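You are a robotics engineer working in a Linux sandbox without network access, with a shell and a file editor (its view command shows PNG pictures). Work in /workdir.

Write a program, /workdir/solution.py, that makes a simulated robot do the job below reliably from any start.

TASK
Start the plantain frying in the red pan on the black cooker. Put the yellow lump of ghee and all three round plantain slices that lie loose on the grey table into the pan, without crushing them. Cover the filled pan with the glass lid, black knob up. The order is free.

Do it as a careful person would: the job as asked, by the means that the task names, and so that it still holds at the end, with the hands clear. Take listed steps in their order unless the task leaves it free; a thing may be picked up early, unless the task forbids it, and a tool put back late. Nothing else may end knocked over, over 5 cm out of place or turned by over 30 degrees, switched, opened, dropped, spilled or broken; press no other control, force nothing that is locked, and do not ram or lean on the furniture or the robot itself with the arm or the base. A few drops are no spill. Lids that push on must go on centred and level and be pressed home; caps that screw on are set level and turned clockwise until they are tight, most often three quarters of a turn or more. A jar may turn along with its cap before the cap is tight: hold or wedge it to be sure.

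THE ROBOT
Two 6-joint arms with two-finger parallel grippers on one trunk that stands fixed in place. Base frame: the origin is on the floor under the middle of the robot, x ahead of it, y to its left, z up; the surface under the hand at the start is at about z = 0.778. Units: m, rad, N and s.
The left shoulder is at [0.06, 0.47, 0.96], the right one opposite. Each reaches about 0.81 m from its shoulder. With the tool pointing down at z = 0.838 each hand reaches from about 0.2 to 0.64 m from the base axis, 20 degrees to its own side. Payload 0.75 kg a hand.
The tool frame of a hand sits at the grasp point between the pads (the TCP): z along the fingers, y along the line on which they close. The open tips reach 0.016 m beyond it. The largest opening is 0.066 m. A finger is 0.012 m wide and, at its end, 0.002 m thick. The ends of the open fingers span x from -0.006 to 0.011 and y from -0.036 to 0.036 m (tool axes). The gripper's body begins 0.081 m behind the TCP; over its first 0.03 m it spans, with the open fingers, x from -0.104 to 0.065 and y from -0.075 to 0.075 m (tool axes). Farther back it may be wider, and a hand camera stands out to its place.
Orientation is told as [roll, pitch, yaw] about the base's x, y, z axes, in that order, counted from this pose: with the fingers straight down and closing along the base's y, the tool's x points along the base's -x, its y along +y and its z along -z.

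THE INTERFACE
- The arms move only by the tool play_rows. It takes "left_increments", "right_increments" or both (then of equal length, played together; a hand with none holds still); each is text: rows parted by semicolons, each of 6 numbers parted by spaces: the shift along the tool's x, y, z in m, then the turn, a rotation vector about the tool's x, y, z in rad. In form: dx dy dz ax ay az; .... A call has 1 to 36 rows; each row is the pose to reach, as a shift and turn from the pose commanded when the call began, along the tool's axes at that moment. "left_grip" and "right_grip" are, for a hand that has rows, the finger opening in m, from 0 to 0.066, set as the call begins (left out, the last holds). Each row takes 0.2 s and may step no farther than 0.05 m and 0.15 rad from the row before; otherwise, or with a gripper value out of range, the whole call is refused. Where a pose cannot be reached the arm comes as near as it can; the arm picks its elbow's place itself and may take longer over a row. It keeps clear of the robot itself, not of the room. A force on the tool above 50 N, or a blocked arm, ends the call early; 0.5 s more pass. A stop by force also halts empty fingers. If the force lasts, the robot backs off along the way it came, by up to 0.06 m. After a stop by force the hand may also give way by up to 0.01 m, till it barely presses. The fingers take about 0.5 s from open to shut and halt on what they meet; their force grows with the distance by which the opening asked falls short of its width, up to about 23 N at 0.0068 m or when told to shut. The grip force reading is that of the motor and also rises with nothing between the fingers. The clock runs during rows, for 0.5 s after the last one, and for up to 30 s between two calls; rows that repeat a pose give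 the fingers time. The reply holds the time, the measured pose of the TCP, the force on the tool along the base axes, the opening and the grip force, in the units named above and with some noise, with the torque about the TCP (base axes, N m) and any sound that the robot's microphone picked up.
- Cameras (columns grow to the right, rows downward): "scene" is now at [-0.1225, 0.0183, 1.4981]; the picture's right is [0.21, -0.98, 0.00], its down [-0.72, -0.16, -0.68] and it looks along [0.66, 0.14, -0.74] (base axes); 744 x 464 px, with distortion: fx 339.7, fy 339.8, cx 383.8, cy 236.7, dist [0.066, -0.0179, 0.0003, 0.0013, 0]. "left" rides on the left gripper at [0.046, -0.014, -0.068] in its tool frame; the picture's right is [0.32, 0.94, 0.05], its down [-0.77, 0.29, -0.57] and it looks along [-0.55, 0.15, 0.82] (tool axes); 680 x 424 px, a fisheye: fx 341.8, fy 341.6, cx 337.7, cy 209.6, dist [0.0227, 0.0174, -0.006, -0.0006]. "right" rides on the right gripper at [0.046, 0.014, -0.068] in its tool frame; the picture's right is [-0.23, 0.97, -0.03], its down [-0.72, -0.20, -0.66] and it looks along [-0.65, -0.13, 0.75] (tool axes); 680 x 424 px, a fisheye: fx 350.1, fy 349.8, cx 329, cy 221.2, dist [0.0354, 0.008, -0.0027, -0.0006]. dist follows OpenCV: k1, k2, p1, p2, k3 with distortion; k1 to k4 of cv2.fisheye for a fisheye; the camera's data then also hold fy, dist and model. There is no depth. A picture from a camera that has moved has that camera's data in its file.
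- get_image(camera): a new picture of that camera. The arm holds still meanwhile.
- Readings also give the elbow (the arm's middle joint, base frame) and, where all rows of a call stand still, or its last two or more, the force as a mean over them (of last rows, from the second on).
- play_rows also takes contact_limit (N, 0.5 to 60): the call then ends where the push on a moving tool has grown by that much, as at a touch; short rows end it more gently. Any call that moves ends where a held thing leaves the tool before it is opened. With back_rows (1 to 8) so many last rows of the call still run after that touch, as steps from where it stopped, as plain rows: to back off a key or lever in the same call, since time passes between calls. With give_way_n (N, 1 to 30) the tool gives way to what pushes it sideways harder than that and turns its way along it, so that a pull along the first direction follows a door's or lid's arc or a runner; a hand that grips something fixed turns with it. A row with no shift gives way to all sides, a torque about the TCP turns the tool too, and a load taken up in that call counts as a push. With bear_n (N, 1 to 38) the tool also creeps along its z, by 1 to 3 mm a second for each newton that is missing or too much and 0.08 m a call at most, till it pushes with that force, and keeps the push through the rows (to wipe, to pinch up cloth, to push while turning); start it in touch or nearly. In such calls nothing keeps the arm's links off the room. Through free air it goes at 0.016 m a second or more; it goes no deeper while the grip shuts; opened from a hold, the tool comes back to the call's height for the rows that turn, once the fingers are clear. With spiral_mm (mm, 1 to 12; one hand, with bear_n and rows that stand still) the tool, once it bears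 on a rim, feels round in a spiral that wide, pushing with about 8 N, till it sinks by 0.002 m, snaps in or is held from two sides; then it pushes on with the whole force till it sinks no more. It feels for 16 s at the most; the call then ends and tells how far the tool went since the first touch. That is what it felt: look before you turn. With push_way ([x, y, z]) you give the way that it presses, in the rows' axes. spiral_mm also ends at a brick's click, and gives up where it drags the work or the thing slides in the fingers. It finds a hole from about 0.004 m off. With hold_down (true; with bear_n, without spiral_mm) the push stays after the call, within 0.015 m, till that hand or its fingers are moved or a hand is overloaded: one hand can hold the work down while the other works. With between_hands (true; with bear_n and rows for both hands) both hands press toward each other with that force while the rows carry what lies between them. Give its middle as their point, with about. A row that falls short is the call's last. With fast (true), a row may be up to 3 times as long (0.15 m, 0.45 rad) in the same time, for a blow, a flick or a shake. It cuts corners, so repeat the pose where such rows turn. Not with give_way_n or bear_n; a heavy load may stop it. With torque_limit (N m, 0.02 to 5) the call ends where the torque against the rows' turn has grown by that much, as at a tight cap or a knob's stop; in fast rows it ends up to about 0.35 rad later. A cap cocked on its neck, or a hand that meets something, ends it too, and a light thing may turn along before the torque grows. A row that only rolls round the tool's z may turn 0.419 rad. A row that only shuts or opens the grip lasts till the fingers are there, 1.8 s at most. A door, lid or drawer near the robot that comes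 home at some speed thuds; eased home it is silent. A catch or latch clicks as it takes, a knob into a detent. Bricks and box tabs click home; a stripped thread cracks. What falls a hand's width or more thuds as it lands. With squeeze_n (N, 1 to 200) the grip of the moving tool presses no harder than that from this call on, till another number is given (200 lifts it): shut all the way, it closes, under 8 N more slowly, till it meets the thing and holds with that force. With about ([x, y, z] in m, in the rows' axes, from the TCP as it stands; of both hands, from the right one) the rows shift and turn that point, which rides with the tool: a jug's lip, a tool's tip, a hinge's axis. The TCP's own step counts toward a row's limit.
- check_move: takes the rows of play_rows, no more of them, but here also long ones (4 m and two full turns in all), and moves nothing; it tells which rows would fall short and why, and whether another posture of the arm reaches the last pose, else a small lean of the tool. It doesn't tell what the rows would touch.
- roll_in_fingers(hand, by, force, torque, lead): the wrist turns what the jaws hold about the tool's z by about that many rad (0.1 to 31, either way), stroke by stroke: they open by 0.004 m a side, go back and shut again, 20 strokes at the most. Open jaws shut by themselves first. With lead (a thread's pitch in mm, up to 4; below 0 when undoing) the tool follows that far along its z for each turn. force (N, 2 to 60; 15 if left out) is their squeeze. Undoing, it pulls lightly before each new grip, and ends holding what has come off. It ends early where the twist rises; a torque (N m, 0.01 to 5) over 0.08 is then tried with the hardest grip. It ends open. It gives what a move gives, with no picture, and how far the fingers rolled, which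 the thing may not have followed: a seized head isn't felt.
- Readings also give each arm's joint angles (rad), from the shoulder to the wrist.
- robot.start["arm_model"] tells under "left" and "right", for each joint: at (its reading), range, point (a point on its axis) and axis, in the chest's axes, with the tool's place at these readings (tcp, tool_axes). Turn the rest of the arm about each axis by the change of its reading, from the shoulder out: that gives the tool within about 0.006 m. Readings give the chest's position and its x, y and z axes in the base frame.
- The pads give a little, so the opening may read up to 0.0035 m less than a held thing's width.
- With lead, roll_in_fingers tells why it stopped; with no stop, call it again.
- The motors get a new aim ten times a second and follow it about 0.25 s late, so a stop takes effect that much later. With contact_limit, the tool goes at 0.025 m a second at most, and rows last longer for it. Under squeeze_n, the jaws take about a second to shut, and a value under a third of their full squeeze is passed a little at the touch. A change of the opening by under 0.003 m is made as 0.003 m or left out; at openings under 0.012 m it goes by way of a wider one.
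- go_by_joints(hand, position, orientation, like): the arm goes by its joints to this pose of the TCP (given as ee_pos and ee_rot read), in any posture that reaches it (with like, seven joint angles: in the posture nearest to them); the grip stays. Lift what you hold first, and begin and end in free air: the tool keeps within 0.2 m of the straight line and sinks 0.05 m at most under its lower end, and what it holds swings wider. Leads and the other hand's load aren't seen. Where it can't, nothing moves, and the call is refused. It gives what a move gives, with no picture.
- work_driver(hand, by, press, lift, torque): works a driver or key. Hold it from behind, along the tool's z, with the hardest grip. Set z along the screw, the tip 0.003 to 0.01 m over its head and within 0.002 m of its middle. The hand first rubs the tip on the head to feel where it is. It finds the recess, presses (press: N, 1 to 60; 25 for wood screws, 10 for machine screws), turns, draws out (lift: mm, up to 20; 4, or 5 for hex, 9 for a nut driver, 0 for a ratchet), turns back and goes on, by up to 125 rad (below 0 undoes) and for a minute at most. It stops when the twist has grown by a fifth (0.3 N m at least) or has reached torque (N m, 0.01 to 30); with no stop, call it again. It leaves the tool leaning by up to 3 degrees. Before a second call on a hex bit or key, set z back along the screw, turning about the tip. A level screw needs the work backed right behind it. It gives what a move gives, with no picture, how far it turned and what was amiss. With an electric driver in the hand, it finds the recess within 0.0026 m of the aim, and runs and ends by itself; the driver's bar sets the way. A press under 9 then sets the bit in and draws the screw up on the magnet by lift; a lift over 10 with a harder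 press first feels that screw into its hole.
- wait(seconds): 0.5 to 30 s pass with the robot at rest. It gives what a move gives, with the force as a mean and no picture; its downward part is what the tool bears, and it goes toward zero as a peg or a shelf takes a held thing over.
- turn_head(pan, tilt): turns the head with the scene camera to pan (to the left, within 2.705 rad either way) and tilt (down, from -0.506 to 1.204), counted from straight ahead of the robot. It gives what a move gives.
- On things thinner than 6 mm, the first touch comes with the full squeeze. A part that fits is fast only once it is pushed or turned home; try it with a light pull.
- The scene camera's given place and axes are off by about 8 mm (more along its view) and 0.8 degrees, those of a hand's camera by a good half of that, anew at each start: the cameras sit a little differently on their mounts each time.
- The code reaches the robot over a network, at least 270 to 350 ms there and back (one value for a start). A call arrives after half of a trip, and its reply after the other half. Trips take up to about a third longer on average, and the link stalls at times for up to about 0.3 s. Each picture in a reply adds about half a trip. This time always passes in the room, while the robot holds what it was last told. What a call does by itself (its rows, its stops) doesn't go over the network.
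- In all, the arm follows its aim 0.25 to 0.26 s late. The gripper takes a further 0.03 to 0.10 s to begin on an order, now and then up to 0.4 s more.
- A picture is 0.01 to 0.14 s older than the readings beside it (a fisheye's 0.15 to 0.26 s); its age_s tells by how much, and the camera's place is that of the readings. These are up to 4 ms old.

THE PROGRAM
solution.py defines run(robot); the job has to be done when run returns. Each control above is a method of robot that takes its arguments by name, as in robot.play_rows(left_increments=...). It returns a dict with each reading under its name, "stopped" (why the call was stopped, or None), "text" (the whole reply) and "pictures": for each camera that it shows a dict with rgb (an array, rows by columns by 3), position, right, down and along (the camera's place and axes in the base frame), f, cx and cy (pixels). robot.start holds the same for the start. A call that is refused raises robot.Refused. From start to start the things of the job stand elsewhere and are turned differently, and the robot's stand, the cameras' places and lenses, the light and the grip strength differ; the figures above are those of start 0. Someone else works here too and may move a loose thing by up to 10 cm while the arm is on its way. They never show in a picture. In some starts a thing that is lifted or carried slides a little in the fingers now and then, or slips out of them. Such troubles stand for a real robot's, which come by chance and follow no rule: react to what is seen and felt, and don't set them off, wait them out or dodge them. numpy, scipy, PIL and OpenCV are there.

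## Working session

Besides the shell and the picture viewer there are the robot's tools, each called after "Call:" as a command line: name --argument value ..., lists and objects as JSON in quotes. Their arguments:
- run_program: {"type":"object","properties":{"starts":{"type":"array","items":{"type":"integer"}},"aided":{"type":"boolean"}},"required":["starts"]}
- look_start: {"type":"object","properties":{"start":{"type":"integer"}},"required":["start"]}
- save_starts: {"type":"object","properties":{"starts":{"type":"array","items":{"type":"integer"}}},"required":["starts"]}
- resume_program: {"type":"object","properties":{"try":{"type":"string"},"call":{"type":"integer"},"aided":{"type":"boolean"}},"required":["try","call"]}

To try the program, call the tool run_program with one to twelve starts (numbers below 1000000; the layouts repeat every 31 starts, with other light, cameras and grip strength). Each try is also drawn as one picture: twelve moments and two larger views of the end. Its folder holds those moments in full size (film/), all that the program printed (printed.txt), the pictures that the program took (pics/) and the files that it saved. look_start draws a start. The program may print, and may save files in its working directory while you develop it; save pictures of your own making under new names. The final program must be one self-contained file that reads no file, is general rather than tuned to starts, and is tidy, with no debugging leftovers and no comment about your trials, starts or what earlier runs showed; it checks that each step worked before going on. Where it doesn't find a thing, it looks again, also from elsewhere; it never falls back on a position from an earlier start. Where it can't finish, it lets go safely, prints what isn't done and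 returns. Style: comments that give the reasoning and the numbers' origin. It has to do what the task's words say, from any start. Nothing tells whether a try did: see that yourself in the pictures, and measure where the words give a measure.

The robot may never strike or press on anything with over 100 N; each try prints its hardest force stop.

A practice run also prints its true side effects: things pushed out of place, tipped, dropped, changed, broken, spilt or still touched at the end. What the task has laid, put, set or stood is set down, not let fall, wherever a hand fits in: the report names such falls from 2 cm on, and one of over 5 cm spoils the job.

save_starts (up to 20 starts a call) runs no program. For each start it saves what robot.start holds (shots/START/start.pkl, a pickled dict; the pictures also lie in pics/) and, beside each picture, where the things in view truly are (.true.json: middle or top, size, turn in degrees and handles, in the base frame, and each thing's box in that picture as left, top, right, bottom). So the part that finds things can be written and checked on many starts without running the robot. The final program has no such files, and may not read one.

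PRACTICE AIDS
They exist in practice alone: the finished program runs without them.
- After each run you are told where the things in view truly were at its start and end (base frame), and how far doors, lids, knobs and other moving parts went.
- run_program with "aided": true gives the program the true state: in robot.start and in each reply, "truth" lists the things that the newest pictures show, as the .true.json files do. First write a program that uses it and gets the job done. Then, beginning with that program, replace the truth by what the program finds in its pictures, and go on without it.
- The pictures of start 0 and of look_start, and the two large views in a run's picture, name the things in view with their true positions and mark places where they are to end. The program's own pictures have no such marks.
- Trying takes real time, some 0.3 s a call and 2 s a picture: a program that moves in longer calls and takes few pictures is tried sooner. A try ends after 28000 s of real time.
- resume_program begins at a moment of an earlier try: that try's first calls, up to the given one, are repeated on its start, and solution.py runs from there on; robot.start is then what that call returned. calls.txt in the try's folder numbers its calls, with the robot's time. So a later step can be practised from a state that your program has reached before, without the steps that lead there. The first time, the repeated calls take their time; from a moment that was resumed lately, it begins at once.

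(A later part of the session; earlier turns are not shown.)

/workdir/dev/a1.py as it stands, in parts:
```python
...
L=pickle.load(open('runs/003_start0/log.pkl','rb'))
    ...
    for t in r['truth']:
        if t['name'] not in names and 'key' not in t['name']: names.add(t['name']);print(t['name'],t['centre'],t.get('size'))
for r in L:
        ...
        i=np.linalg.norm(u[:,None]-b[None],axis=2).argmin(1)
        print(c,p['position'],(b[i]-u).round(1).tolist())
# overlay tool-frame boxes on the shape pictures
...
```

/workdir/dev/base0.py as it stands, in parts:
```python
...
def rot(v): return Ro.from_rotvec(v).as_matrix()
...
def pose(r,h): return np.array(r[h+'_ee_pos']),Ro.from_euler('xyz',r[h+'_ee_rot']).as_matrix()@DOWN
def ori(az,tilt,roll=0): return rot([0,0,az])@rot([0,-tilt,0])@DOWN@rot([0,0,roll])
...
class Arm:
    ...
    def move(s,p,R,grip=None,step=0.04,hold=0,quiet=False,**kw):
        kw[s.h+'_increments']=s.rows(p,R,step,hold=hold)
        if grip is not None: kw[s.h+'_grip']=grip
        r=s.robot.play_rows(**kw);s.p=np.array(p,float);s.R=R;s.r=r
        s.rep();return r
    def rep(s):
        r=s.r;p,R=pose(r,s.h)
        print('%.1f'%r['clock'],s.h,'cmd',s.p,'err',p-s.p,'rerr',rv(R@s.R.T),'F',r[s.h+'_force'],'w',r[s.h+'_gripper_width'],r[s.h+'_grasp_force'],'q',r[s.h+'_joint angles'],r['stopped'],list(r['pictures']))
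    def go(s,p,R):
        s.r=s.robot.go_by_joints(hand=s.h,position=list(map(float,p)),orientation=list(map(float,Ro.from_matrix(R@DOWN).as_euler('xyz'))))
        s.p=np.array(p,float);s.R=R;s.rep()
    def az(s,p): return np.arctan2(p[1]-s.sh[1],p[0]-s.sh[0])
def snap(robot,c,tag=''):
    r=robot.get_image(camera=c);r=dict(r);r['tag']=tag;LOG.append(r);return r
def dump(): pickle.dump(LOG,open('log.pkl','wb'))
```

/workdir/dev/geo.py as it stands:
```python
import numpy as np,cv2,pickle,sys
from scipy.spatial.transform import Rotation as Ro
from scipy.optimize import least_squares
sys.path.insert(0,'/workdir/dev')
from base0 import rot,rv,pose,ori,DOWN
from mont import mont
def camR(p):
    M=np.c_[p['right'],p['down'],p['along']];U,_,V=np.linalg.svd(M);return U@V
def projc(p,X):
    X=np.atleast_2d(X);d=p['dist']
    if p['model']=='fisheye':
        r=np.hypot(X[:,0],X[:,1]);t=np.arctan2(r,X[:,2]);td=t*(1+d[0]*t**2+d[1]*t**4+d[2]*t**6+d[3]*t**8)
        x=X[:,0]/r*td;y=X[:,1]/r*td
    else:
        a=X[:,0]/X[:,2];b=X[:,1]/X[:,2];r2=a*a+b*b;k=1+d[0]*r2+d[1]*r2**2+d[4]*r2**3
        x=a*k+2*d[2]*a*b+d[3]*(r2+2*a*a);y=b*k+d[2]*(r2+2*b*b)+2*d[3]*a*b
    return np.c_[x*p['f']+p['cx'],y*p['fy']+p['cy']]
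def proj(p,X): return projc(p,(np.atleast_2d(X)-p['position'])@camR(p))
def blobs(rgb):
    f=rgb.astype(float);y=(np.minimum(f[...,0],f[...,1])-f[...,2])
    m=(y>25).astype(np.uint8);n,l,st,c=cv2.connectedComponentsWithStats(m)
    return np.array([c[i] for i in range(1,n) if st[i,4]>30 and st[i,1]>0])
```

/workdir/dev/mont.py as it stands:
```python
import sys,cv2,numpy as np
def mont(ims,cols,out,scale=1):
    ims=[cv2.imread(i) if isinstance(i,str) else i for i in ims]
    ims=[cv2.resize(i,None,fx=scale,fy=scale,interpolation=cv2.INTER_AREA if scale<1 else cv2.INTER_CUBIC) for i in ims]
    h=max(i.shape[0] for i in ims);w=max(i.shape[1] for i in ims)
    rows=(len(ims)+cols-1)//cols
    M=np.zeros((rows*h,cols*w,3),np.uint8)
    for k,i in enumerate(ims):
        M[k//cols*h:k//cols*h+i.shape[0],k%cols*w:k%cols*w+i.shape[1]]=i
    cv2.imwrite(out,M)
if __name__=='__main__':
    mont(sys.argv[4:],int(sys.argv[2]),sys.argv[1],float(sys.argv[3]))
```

View /workdir/dev/m1.png

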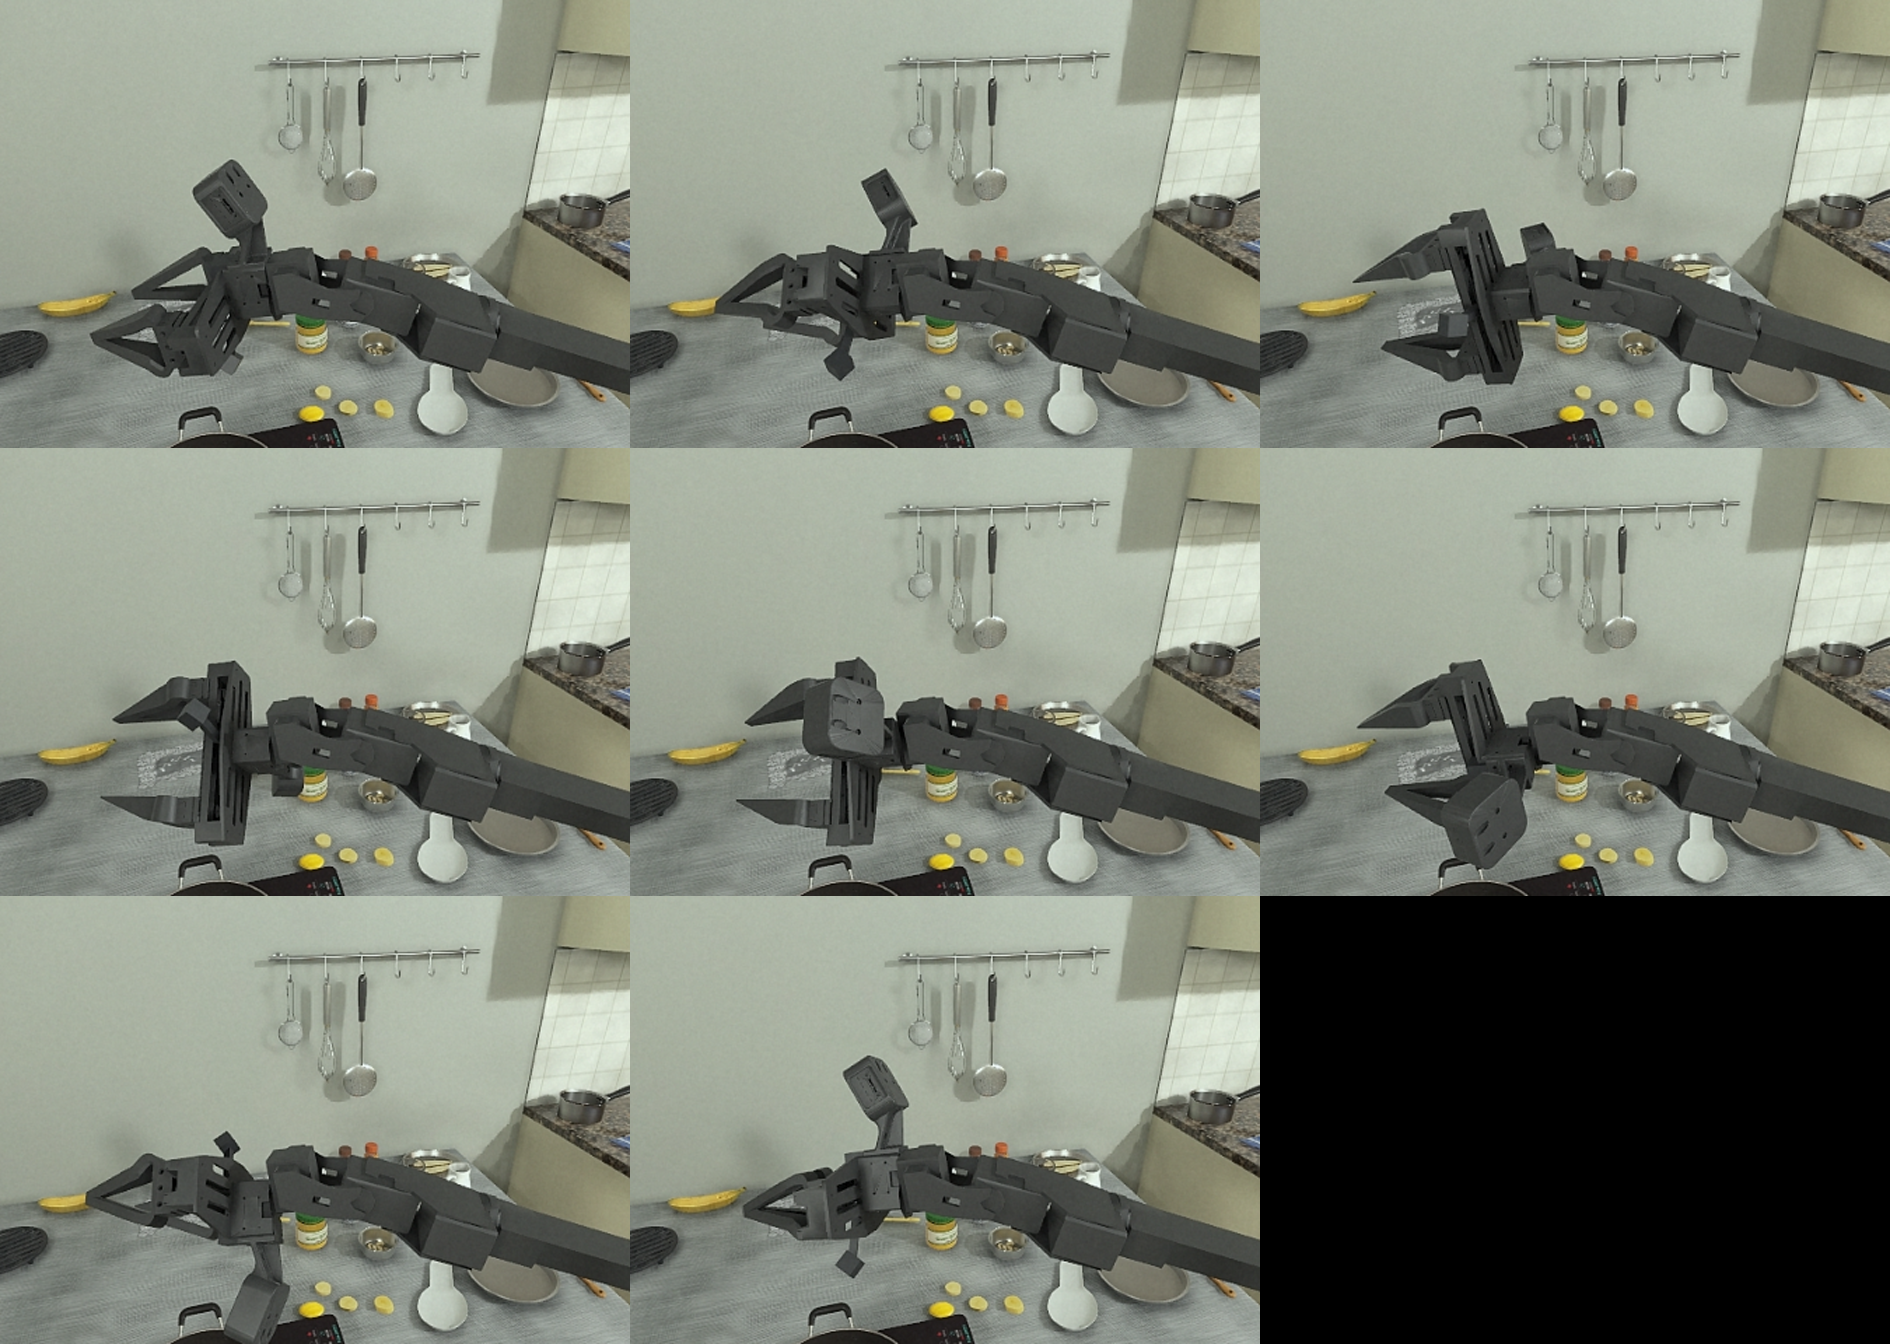

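```bash
cd /workdir; python3 dev/a1.py
```

```text
ghee lump [0.621, -0.208, 0.786] None
red kadai pan [0.397, 0.009, 0.883] [0.326, 0.242, 0.092]
plantain slice [0.618, -0.288, 0.783] None
glass pan lid [0.409, 0.426, 0.808] [0.248, 0.248, 0.061]
induction cooker cord [0.434, 0.419, 0.804] None
induction cooker plug [0.494, 0.771, 0.968] [0.036, 0.04, 0.043]
socket switch [0.42, 0.776, 0.968] None
spoon rest [0.589, -0.49, 0.792] [0.22, 0.099, 0.028]
induction cooker [0.405, -0.039, 0.808] [0.31, 0.383, 0.06]
cashew bowl [0.766, -0.415, 0.798] [0.096, 0.094, 0.041]
lid [0.85, -0.269, 0.867] [0.075, 0.074, 0.014]
cashew [0.769, -0.406, 0.787] [0.013, 0.022, 0.008]
ghee jar [0.85, -0.269, 0.824] [0.078, 0.078, 0.093]
sugar jar [0.919, -0.392, 0.814] [0.068, 0.068, 0.073]
scene [-0.1218 -0.      1.4962] [[5.5, -1.9], [5.9, -1.5], [6.6, -1.2], [5.9, -1.4]]
right [ 0.341  -0.3974  1.1942] [[4.5, 12.9], [5.9, 12.9], [6.8, 12.8], [2.8, 12.6]]
right [ 0.4535 -0.2861  1.1135] [[5.6, 10.0], [8.6, 10.3], [10.4, 10.0], [6.4, 9.2]]
right [ 0.5005 -0.2834  1.0115] [[1.6, 8.4], [7.0, 8.7], [10.8, 8.8], [3.7, 7.2]]
right [ 0.5507 -0.2881  0.9951] [[-73.5, 78.5], [58.7, 97.6], [-34.8, 218.4], [4.6, 13.1]]
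right [ 0.5819 -0.2888  0.9227] [[-179.8, 273.8], [38.7, 309.9], [52.7, 325.3], [-51.1, 180.5]]
right [ 0.5511 -0.3051  0.9038] [[-5.4, 10.8], [4.5, 13.7], [202.5, 63.2], [-0.3, 9.7]]Traceback (most recent call last):
  File "/workdir/dev/a1.py", line 18, in <module>
    p=r['pictures']['scene'];t,R=pose(r,'right');im=cv2.resize(p['rgb'][:,:,::-1],None,fx=3,fy=3,interpolation=cv2.INTER_CUBIC)
                                 ~~~~^^^^^^^^^^^
  File "/workdir/dev/base0.py", line 7, in pose
    def pose(r,h): return np.array(r[h+'_ee_pos']),Ro.from_euler('xyz',r[h+'_ee_rot']).as_matrix()@DOWN
                                   ~^^^^^^^^^^^^^
KeyError: 'right_ee_pos'
```

```bash
cd /workdir; python3 - <<'E'
import re
s=open('dev/a1.py').read()
s=s.replace("t,R=pose(r,'right');","t=np.array([.275,.0313,1.3098]);R=rot([-.037,.014,0])@ori(1.17,1.5,[0,0.77,1.546,2.38,-0.82,-1.58,-2.41,.39][len(ims)]);")
s=s.replace("print(t['name'],t['centre'],t.get('size'))","pass").replace("print(c,p['position']","(c,p['position']")
s+="print(L[0].keys(),L[0]['text'])\n"
open('dev/a1.py','w').write(s)
E
python3 dev/a1.py; head -12 runs/003_start0/calls.txt | cut -c1-200
```

```text
dict_keys(['stopped', 'text', 'taken', 'truth', 'pictures', 'tag']) taken
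1 2.3 s play_rows
2 4.1 s turn_head
3 6.8 s go_by_joints
4 7.2 s get_image
5 9.1 s go_by_joints
6 9.4 s get_image
7 11.2 s go_by_joints
8 11.6 s get_image
9 13.4 s go_by_joints
10 13.8 s get_image
11 17.3 s go_by_joints
12 17.6 s get_image
```

View /workdir/dev/m1.png

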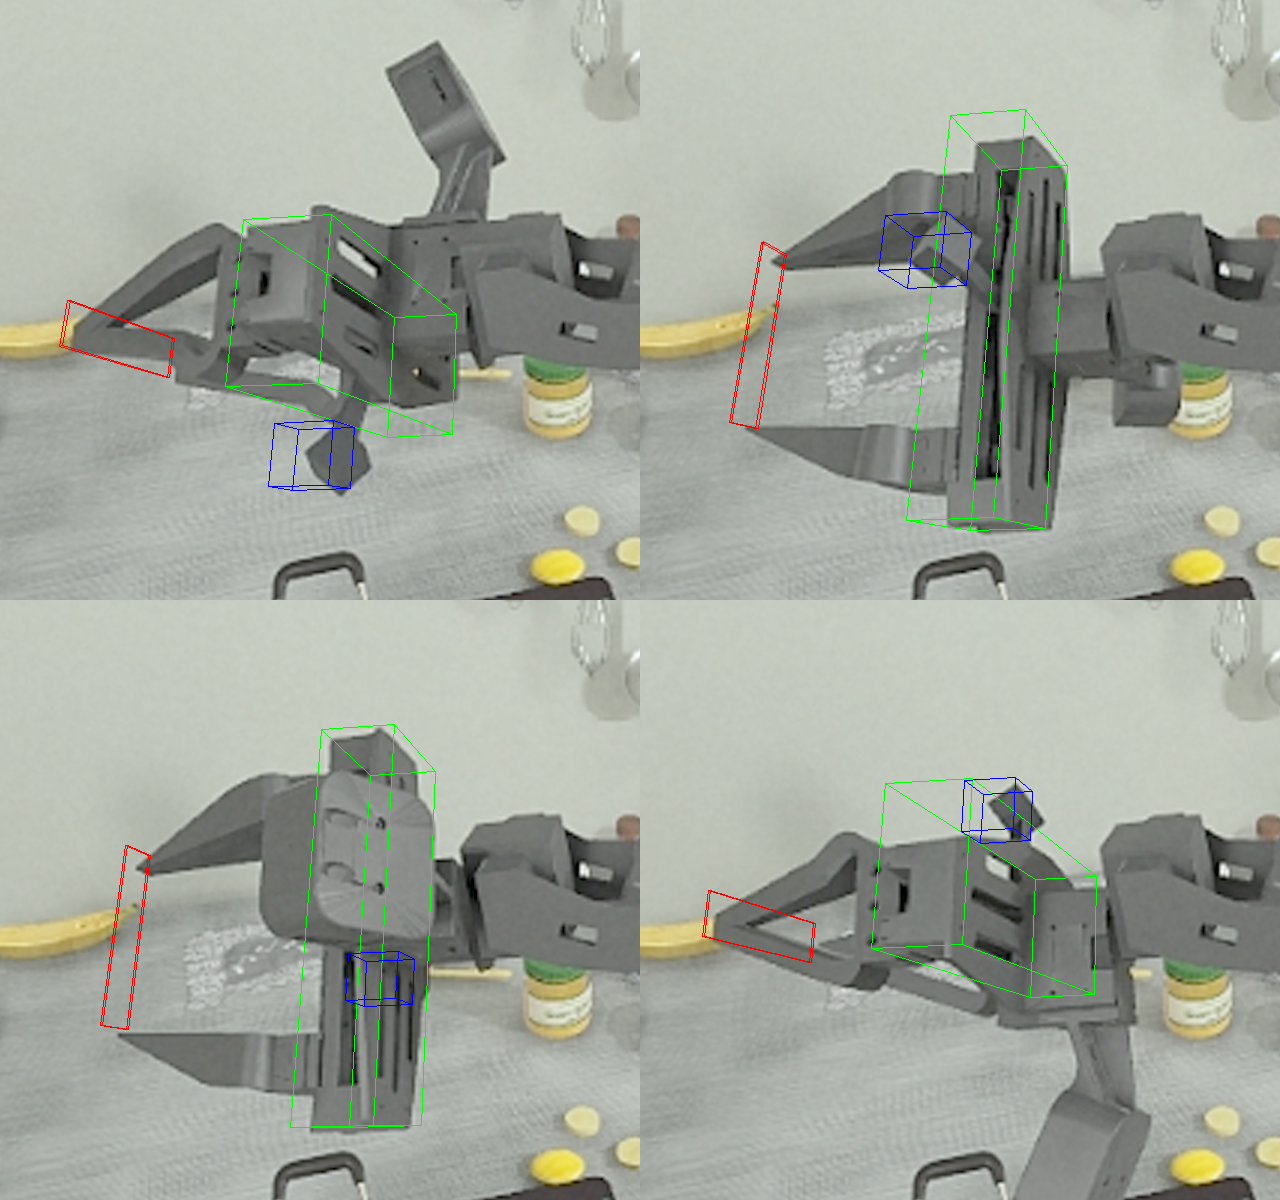

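```bash
cd /workdir; python3 - <<'E'
s=open('dev/base0.py').read()
s=s.replace("r=robot.get_image(camera=c);r=dict(r);","w=robot.wait(seconds=0.5);r=robot.get_image(camera=c);r={**w,**r};")
s=s.replace(",r['stopped'],list(r['pictures']))",",r['stopped'])")
open('dev/base0.py','w').write(s)
E
cat dev/base0.py > solution.py; cat >> solution.py <<'E'
def run(robot):
  try:
    L=Arm(robot,'left');A=Arm(robot,'right')
    r=L.move([0.35,0.40,1.15],ori(-0.2,0.3))
    r=robot.turn_head(pan=-0.15,tilt=0.3)
    A.go([0.16,0.02,1.46],ori(1.37,1.6,-2.9))
    for roll in np.linspace(-2.9,2.9,17):
        A.move(A.p,ori(1.37,1.6,roll))
        r=snap(robot,'scene','shape')
    A.go([0.40,-0.40,1.15],ori(0.2,0.3))
    robot.turn_head(pan=0.0,tilt=0.85)
    print('TOUCH')
    c=np.array([0.676,-0.249,0.778]);R=ori(A.az(c),0.4);tip=R@[0.003,0,0.016]
    A.move(c-tip+[0,0,0.06],R);snap(robot,'right','v')
    for z in [0.03,0.025,0.02,0.015,0.01,0.005,0,-0.005,-0.01,-0.015,-0.01,-0.005,0,0.005,0.01,0.015,0.02,0.025,0.01]:
        A.move(c-tip+[0,0,z],R)
    snap(robot,'right','v')
    A.move(A.p,R,grip=0,squeeze_n=4,hold=6);snap(robot,'right','v')
    A.move(A.p+[0,0,0.05],R);snap(robot,'right','v')
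    A.move(A.p-[0,0,0.05],R)
    A.move(A.p,R,grip=0.066,hold=2)
    A.move(A.p+[0,0,0.05],R);snap(robot,'right','v')
    r=A.move(A.p-[0,0,0.09],R,contact_limit=4,step=0.004);print(r['text'][:300])
    A.move(A.p+[0,0,0.05],R)
  finally: dump();print('.'*3000)
E
```

```text
(no output)
```

Call:
run_program --starts '[0]' --aided true

```text
start 0: the program ran to its end; ended at 115 s after 93 calls; force stops 0; side effects: none; picture: runs/004_start0/film.png
truly, at the start (base frame, m): ghee lump middle [0.621, -0.208, 0.786]; red kadai pan middle [0.397, 0.009, 0.883], turned -179.0 degrees; plantain slice middle [0.618, -0.288, 0.783]; plantain slice middle [0.593, -0.358, 0.784]; plantain slice middle [0.676, -0.249, 0.783]; glass pan lid middle [0.409, 0.426, 0.808], turned -154.0 degrees; lock key middle [0.298, -0.19, 0.837], slid to -0.0 (shut 0.0, open 0.001); timer key middle [0.323, -0.192, 0.837], slid to -0.0 (shut 0.0, open 0.001); down key middle [0.346, -0.193, 0.837], slid to -0.0 (shut 0.0, open 0.001); induction cooker middle [0.405, -0.039, 0.808], turned -2.0 degrees; up key middle [0.46, -0.198, 0.837], slid to -0.0 (shut 0.0, open 0.001); menu key middle [0.484, -0.199, 0.837], slid to -0.0 (shut 0.0, open 0.001)
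truly, at the end (base frame, m): ghee lump middle [0.621, -0.208, 0.786]; red kadai pan middle [0.397, 0.009, 0.883], turned -179.0 degrees; plantain slice middle [0.618, -0.288, 0.783]; plantain slice middle [0.593, -0.358, 0.784]; plantain slice middle [0.676, -0.252, 0.783]; glass pan lid middle [0.409, 0.426, 0.808], turned -154.0 degrees; ghee jar middle [0.85, -0.269, 0.824], turned -76.0 degrees; lid middle [0.85, -0.269, 0.867], turned -76.0 degrees; cashew bowl middle [0.766, -0.415, 0.798], turned -130.0 degrees; cashew middle [0.781, -0.427, 0.786], turned -18.0 degrees; spoon rest middle [0.589, -0.49, 0.792], turned 152.0 degrees; lid middle [0.919, -0.392, 0.847], turned -136.0 degrees; sugar jar middle [0.919, -0.392, 0.814], turned -136.0 degrees; down key middle [0.346, -0.193, 0.837], slid to -0.0 (shut 0.0, open 0.001); induction cooker middle [0.405, -0.039, 0.808], turned -2.0 degrees; yellow spoon middle [0.971, -0.161, 0.784], turned 79.0 degrees
truly, parts that move: lock key slides from 0 (shut) to 1 (open) mm: -0 at the start, -0 to -0 on the way, -0 at the end; timer key slides from 0 (shut) to 1 (open) mm: -0 at the start, -0 to -0 on the way, -0 at the end; down key slides from 0 (shut) to 1 (open) mm: -0 at the start, -0 to -0 on the way, -0 at the end; up key slides from 0 (shut) to 1 (open) mm: -0 at the start, -0 to -0 on the way, -0 at the end; menu key slides from 0 (shut) to 1 (open) mm: -0 at the start, -0 to -0 on the way, -0 at the end; power key slides from 0 (shut) to 1 (open) mm: -0 at the start, -0 to -0 on the way, -0 at the end
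................................................................................................................................................................................................................................................................................................................................................................................................................................................................................................................................................................................................................................................................................................................................................................................................................................................................................................................................................................................................................................................................................................................................................................................................................................................................................................................................................................................................................................................................................................................................................................................................................................................................................................................................................................................................................................................................................................................................................................................................................................................................................................................................................................................................................................................................................................................................................................................................................................................................................................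...................................................................................................
```

```bash
cd /workdir; d=$(ls -d runs/* | tail -1); echo $d; sed -n '/TOUCH/,$p' $d/printed.txt | cut -c1-230 | sed 's/right cmd//'
```

```text
runs/004_start0
TOUCH
72.2  [ 0.6727 -0.2502  0.8539] err [-0.0037 -0.004  -0.0098] rerr [-0.0077  0.0217 -0.0055] F [-28.7, -9.9, 0.0] w 0.066 0.1 q [0.34, 0.946, 0.0, 0.815, -0.002, 1.004, 0.002] None
75.1  [ 0.6727 -0.2502  0.8239] err [-0.0008 -0.0028 -0.0031] rerr [-0.004   0.0113 -0.0025] F [6.6, 2.0, 5.3] w 0.066 0.0 q [0.34, 0.981, 0.0, 0.831, 0.0, 0.942, 0.0] None
76.1  [ 0.6727 -0.2502  0.8189] err [-0.0015 -0.0022 -0.0055] rerr [-0.0054  0.0151 -0.0025] F [-0.2, 0.0, 5.2] w 0.066 0.0 q [0.342, 0.991, 0.0, 0.833, 0.0, 0.934, 0.0] None
77.2  [ 0.6727 -0.2502  0.8139] err [-0.0015 -0.002  -0.0057] rerr [-0.0061  0.017  -0.0025] F [-3.1, -1.3, 5.2] w 0.066 0.1 q [0.342, 1.002, 0.0, 0.833, 0.0, 0.925, 0.0] None
78.3  [ 0.6727 -0.2502  0.8089] err [-0.0004 -0.0017 -0.005 ] rerr [-0.004   0.0113 -0.0025] F [4.3, 1.2, 5.3] w 0.066 0.0 q [0.342, 1.007, 0.0, 0.836, 0.0, 0.911, 0.0] None
79.4  [ 0.6727 -0.2502  0.8039] err [-0.0012 -0.0017 -0.0042] rerr [-0.0037  0.0104 -0.0025] F [8.5, 2.4, 6.9] w 0.066 0.1 q [0.342, 1.011, 0.0, 0.845, 0.0, 0.897, 0.0] None
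80.6  [ 0.6727 -0.2502  0.7989] err [-0.001  -0.0015  0.0007] rerr [-0.0048  0.0078  0.0038] F [0.3, -0.3, 11.1] w 0.0659 0.0 q [0.342, 1.011, 0.0, 0.845, 0.0, 0.895, -0.007] None
81.6  [ 0.6727 -0.2502  0.7939] err [-0.0004 -0.0012  0.0053] rerr [-0.006   0.0031  0.0096] F [10.5, 2.6, 17.4] w 0.0656 0.0 q [0.342, 1.011, 0.0, 0.846, 0.0, 0.89, -0.014] None
82.7  [ 0.6727 -0.2502  0.7889] err [-0.0003 -0.0011  0.0102] rerr [-0.0067 -0.0004  0.0138] F [5.7, 1.3, 21.7] w 0.0656 0.1 q [0.342, 1.011, 0.0, 0.852, 0.0, 0.885, -0.017] None
83.7  [ 0.6727 -0.2502  0.7839] err [-0.     -0.001   0.0152] rerr [-0.0078 -0.0029  0.02  ] F [-4.3, -3.6, 24.7] w 0.0656 0.1 q [0.342, 1.011, 0.0, 0.852, 0.0, 0.881, -0.024] None
84.8  [ 0.6727 -0.2502  0.7789] err [ 0.0004 -0.001   0.02  ] rerr [-0.01   -0.0048  0.0299] F [-6.8, -3.5, 29.3] w 0.0656 0.0 q [0.342, 1.011, 0.0, 0.852, 0.002, 0.878, -0.035] None
85.8  [ 0.6727 -0.2502  0.7839] err [ 0.0003 -0.001   0.0152] rerr [-0.01   -0.0048  0.0299] F [-6.5, -4.6, 25.7] w 0.0656 0.0 q [0.342, 1.009, 0.0, 0.855, 0.002, 0.876, -0.035] None
86.8  [ 0.6727 -0.2502  0.7889] err [ 0.0002 -0.001   0.0104] rerr [-0.01   -0.0048  0.0299] F [2.3, -1.7, 21.0] w 0.0656 0.0 q [0.342, 1.009, 0.0, 0.855, 0.002, 0.876, -0.037] None
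87.9  [ 0.6727 -0.2502  0.7939] err [-0.0001 -0.0012  0.0055] rerr [-0.0083 -0.0042  0.0236] F [-17.1, -7.2, 16.5] w 0.0656 0.0 q [0.342, 1.007, 0.0, 0.857, 0.002, 0.878, -0.03] None
89.0  [ 0.6727 -0.2502  0.7989] err [-0.0001 -0.0013  0.0007] rerr [-0.005   0.0003  0.0146] F [-8.0, -4.7, 11.9] w 0.0656 0.1 q [0.342, 1.007, 0.0, 0.855, 0.002, 0.881, -0.021] None
90.0  [ 0.6727 -0.2502  0.8039] err [-0.0006 -0.0015 -0.0043] rerr [-0.0014  0.0038  0.0045] F [-8.3, -3.9, 8.0] w 0.0656 0.0 q [0.342, 1.007, 0.0, 0.857, 0.002, 0.883, -0.007] None
91.1  [ 0.6727 -0.2502  0.8089] err [-0.0013 -0.0019 -0.0092] rerr [ 0.0003  0.0075 -0.0083] F [-14.2, -5.4, 1.2] w 0.0658 0.1 q [0.342, 1.005, 0.0, 0.855, 0.002, 0.888, 0.005] None
92.1  [ 0.6727 -0.2502  0.8139] err [-0.0017 -0.0021 -0.0142] rerr [ 0.0007  0.0119 -0.0105] F [-3.3, -1.5, -0.7] w 0.0659 0.0 q [0.342, 1.005, 0.0, 0.855, 0.002, 0.892, 0.009] None
93.3  [ 0.6727 -0.2502  0.8189] err [-0.0033 -0.0026 -0.0192] rerr [-0.0023  0.0204 -0.0106] F [-0.9, -0.6, -3.7] w 0.0659 0.0 q [0.342, 1.005, 0.0, 0.855, 0.002, 0.902, 0.009] None
94.4  [ 0.6727 -0.2502  0.8039] err [-0.0028 -0.0024 -0.0043] rerr [-0.0054  0.0151  0.0015] F [9.0, 2.9, 8.3] w 0.066 0.0 q [0.342, 1.005, 0.0, 0.855, 0.002, 0.897, -0.005] None
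101.1  [ 0.6727 -0.2502  0.8039] err [-0.0049  0.0067 -0.0047] rerr [-0.0001  0.0138  0.0065] F [11.3, 6.3, 9.0] w 0.0326 4.8 q [0.356, 1.009, 0.0, 0.852, 0.003, 0.895, 0.003] None
104.6  [ 0.6727 -0.2502  0.8539] err [-0.0099 -0.0026 -0.0378] rerr [-0.0231  0.0587  0.0008] F [-5.8, -3.2, -8.5] w 0.0301 3.7 q [0.346, 0.988, 0.0, 0.822, -0.002, 0.995, 0.002] None
107.7  [ 0.6727 -0.2502  0.8039] err [-0.0036 -0.0006 -0.004 ] rerr [-0.0047  0.0132  0.0015] F [7.2, 3.3, 5.2] w 0.03 3.5 q [0.346, 1.004, 0.0, 0.86, -0.002, 0.894, 0.0] None
109.3  [ 0.6727 -0.2502  0.8039] err [ 0.002  -0.0169 -0.004 ] rerr [-0.0142  0.0098 -0.0137] F [-0.5, -6.8, 8.5] w 0.0648 0.2 q [0.321, 1.002, 0.0, 0.86, -0.007, 0.894, -0.01] None
110.6  [ 0.6727 -0.2502  0.8539] err [-0.0101 -0.0049 -0.0418] rerr [-0.0261  0.0618 -0.0019] F [-4.0, -0.5, -9.0] w 0.066 0.1 q [0.344, 0.991, 0.0, 0.826, -0.003, 0.991, 0.0] None
113.7  [ 0.6727 -0.2502  0.7639] err [-0.0083 -0.0043  0.0514] rerr [-0.0244  0.0571 -0.0019] F [-7.1, -2.7, -0.5] w 0.066 0.0 q [0.344, 0.991, 0.0, 0.819, -0.003, 0.993, 0.0] stopped in row 2 (right hand): the force on t
clock: 113.7
left_ee_pos: [0.3508, 0.4014, 1.1467]
left_ee_rot: [-0.009, -0.284, -0.197]
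left_force: [1.9, 1.2, 3.9]
left_ft_torque: [0.01, 0.45, -0.03]
left_gripper_width: 0.066
left_grasp_force: 0.0
left_joint angles: [0.232, -0.351, 0.0, 1.665, -0.002, 1.545, 0.033]
left_elbow: [0.014, 0.4811, 1.
115.0  [ 0.6727 -0.2502  0.8139] err [-0.0119 -0.0056  0.0281] rerr [-0.0364  0.0932 -0.0015] F [-3.7, -0.9, -8.0] w 0.066 0.1 q [0.344, 0.981, 0.0, 0.74, -0.003, 1.122, 0.0] None
......................................................................................................................................................................................................................................
```

```bash
cd /workdir; cat > dev/a2.py <<'E'
from geo import *
L=pickle.load(open('runs/004_start0/log.pkl','rb'))
S=[r for r in L if r['tag']=='shape']
mont([(255*(r['pictures']['scene']['rgb'][110:400,230:490,::-1]/255.)**.6).astype(np.uint8) for r in S[:16:]],6,'dev/m1.png',1.0)
mont([r['pictures']['right']['rgb'][:,:,::-1] for r in L if r['tag']=='v'][:4],2,'dev/m2.png',1.0)
E
python3 dev/a2.py
```

```text
(no output)
```

View /workdir/dev/m1.png

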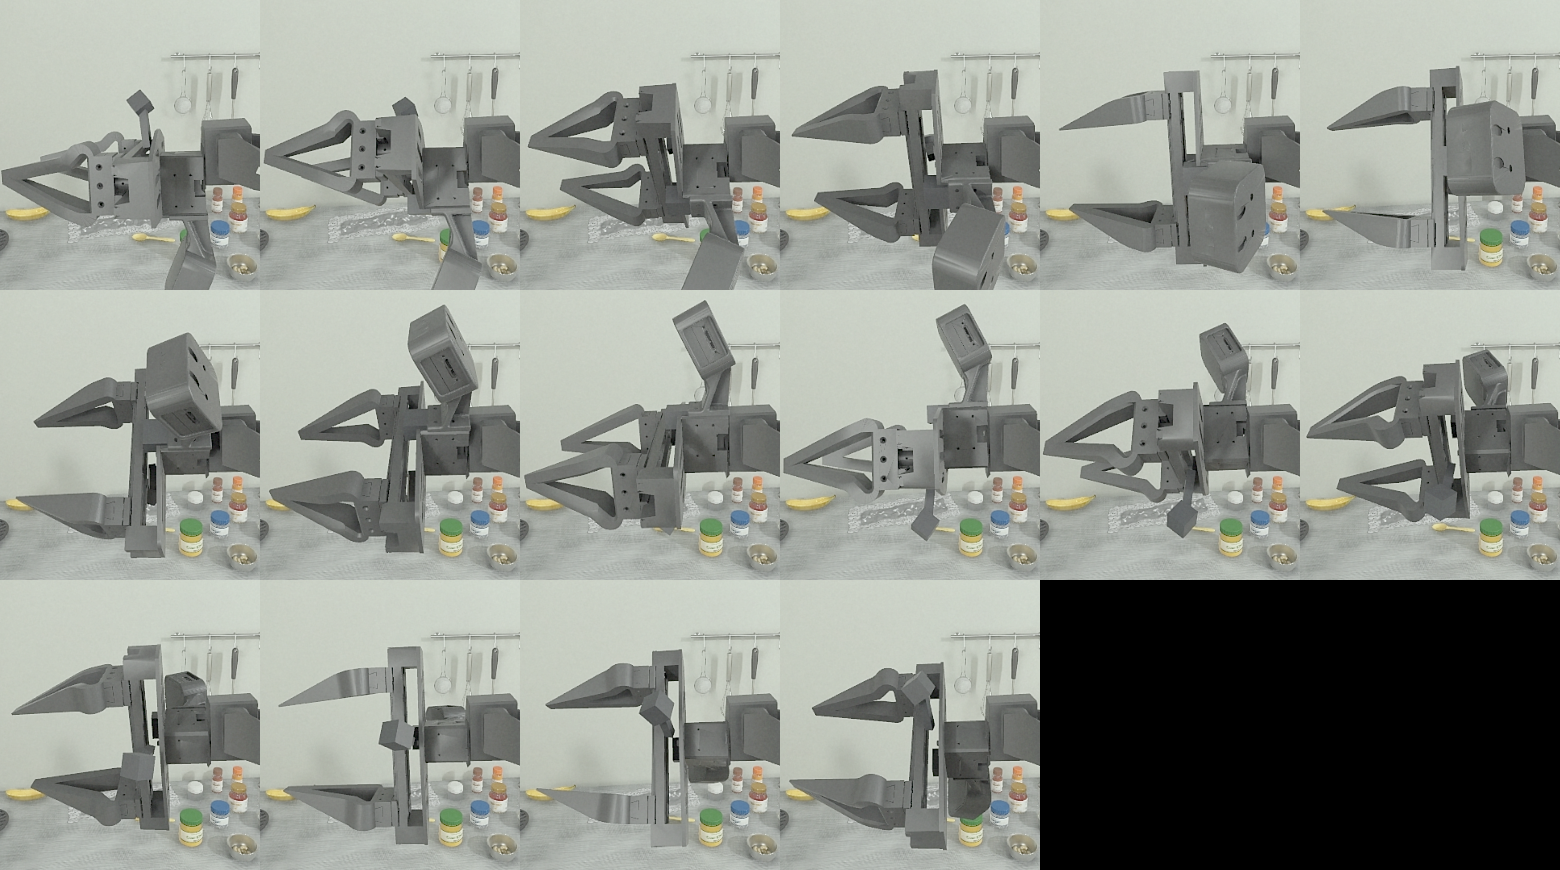

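View /workdir/dev/m2.png

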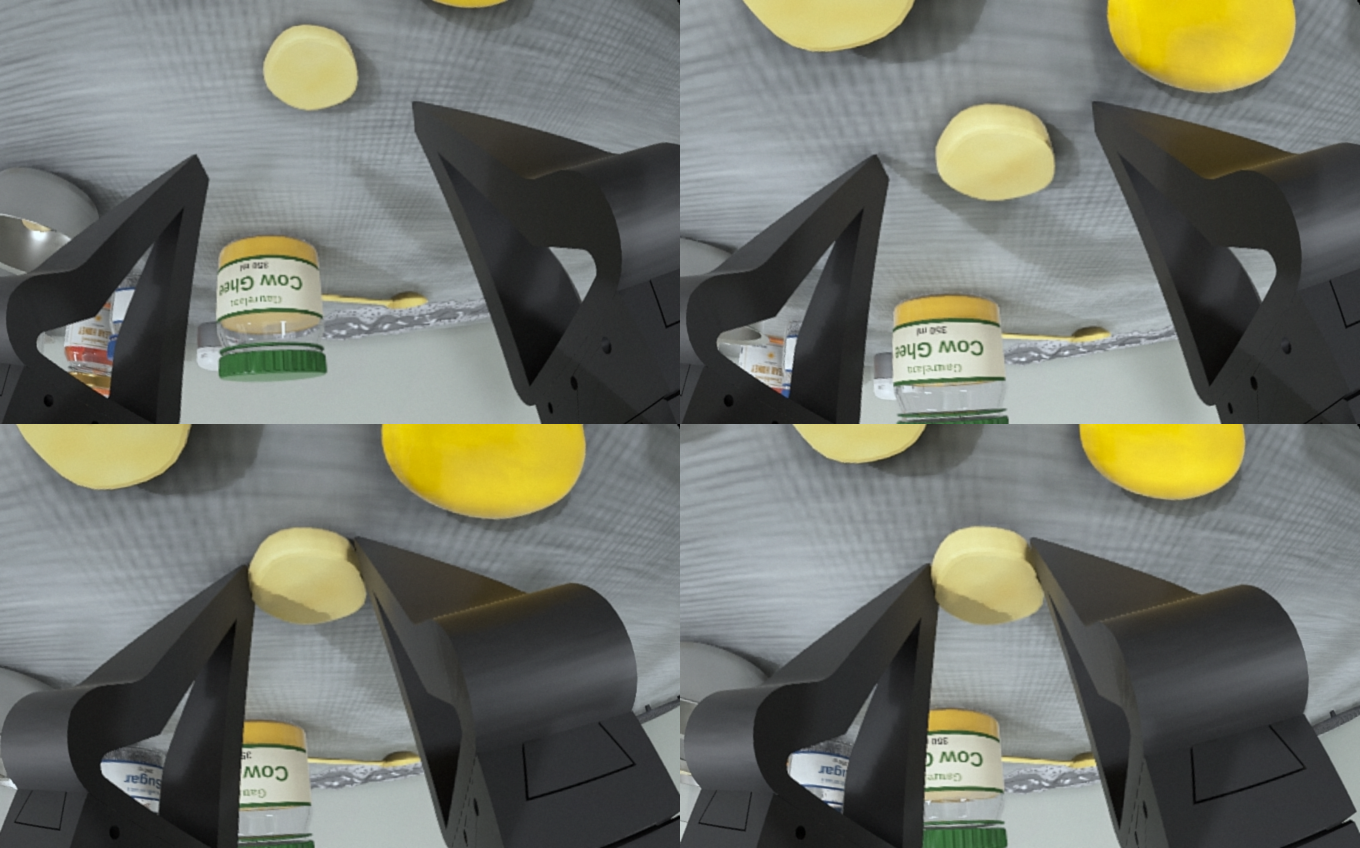

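```bash
cd /workdir; cat > dev/a3.py <<'E'
from geo import *
L=pickle.load(open('runs/004_start0/log.pkl','rb'))
S=[r for r in L if r['tag']=='shape']
T={3:[(793,136),(816,197)],4:[(1060,128),(1071,207)],5:[(1329,127),(1326,212)],6:[(35,424),(15,501)],7:[(300,436),(272,496)],8:[(561,445),(525,484)],12:[(14,710),(34,783)],13:[(279,705),(285,790)],14:[(545,704),(545,789)],15:[(814,710),(791,782)]}
def P(x,r,X):
    t,R=pose(r,'right');return proj(r['pictures']['scene'],X@(rot(x[:3])@R).T+t+x[3:6])
def res(x):
    o=[]
    for i,u in T.items():
        u=np.array(u)-[i%6*260,i//6*290]+[230,110]
        v=P(x,S[i],np.array([[x[6],.0335,.016],[x[6],-.0335,.016]]));v=v[np.argsort(v[:,1])]
        o+=list((v-u).ravel())
    return o
s=least_squares(res,np.zeros(7),loss='soft_l1');x=s.x;print(x,np.std(s.fun))
g=np.mgrid[-.04:.075:.001,-.085:.085:.001,-.16:.02:.001];sh=g.shape[1:];X=g.reshape(3,-1).T.astype(np.float32);del g
cnt=np.zeros(len(X),int);idx=np.arange(len(X))
for r in S:
    im=r['pictures']['scene']['rgb'].max(2);m=im<118
    u=np.rint(P(x,r,X[idx])).astype(int);cnt[idx]+=~m[u[:,1].clip(0,463),u[:,0].clip(0,743)];idx=idx[cnt[idx]<2]
V=(cnt<2).reshape(sh);Y=X[cnt<2]
for z in np.arange(.016,-.15,-.006):
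    q=Y[abs(Y[:,2]-z)<.0006];f=q[abs(q[:,1])>.031];c=q[q[:,0]>.038]
    print('%.3f'%z,f[:,0].min().round(3) if len(f) else '',f[:,0].max().round(3) if len(f) else '',(f[:,1].min().round(3),f[:,1].max().round(3)) if len(f) else '',c.min(0)[:2] if len(c) else '',c.max(0)[:2] if len(c) else '',q[:,0].max() if len(q) else '')
mont([(V.sum(1)*6).clip(0,255).astype(np.uint8)[...,None].repeat(3,2),(V.sum(0)*10).clip(0,255).astype(np.uint8)[...,None].repeat(3,2)],2,'dev/m1.png',3)
E
python3 dev/a3.py | sed 's/np.float32//g'
```

```text
[-0.0624  0.0041 -0.0141 -0.007  -0.0026 -0.0035  0.004 ] 1.6077936470641694
0.016      
0.010 -0.004 0.009 ((-0.037), (0.037))   0.009
0.004 -0.006 0.011 ((-0.04), (0.04))   0.011
-0.002 -0.008 0.012 ((-0.044), (0.043))   0.012
-0.008 -0.011 0.013 ((-0.046), (0.046))   0.013
-0.014 -0.013 0.015 ((-0.049), (0.049))   0.015
-0.020 -0.015 0.017 ((-0.051), (0.051))   0.017
-0.026 -0.018 0.019 ((-0.052), (0.054))   0.019
-0.032 -0.021 0.021 ((-0.056), (0.056))   0.021
-0.038 -0.023 0.023 ((-0.057), (0.058))   0.023
-0.044 -0.026 0.028 ((-0.057), (0.059))   0.028
-0.050 -0.027 0.03 ((-0.062), (0.059))   0.03
-0.056 -0.024 0.025 ((-0.059), (0.061))   0.025
-0.062 -0.021 0.022 ((-0.059), (0.061))   0.022
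-0.068 -0.021 0.027 ((-0.062), (0.064))   0.027
-0.074 -0.022 0.029 ((-0.075), (0.076)) [0.039 0.004] [0.057 0.022] 0.057
-0.080 -0.024 0.05 ((-0.074), (0.075)) [0.039 0.   ] [0.061 0.046] 0.061
-0.086 -0.022 0.049 ((-0.075), (0.075)) [ 0.039 -0.025] [0.058 0.041] 0.058
-0.092 -0.033 0.027 ((-0.075), (0.075))   0.027
-0.098      0.013
-0.104      0.013
-0.110      0.012
-0.116      0.012
-0.122      0.012
-0.128 -0.035 -0.016 ((-0.072), (-0.032))   0.02
-0.134 -0.023 0.001 ((-0.033), (0.033))   0.031
-0.140 0.001 0.002 ((0.033), (0.033))   0.017
-0.146      0.017
```

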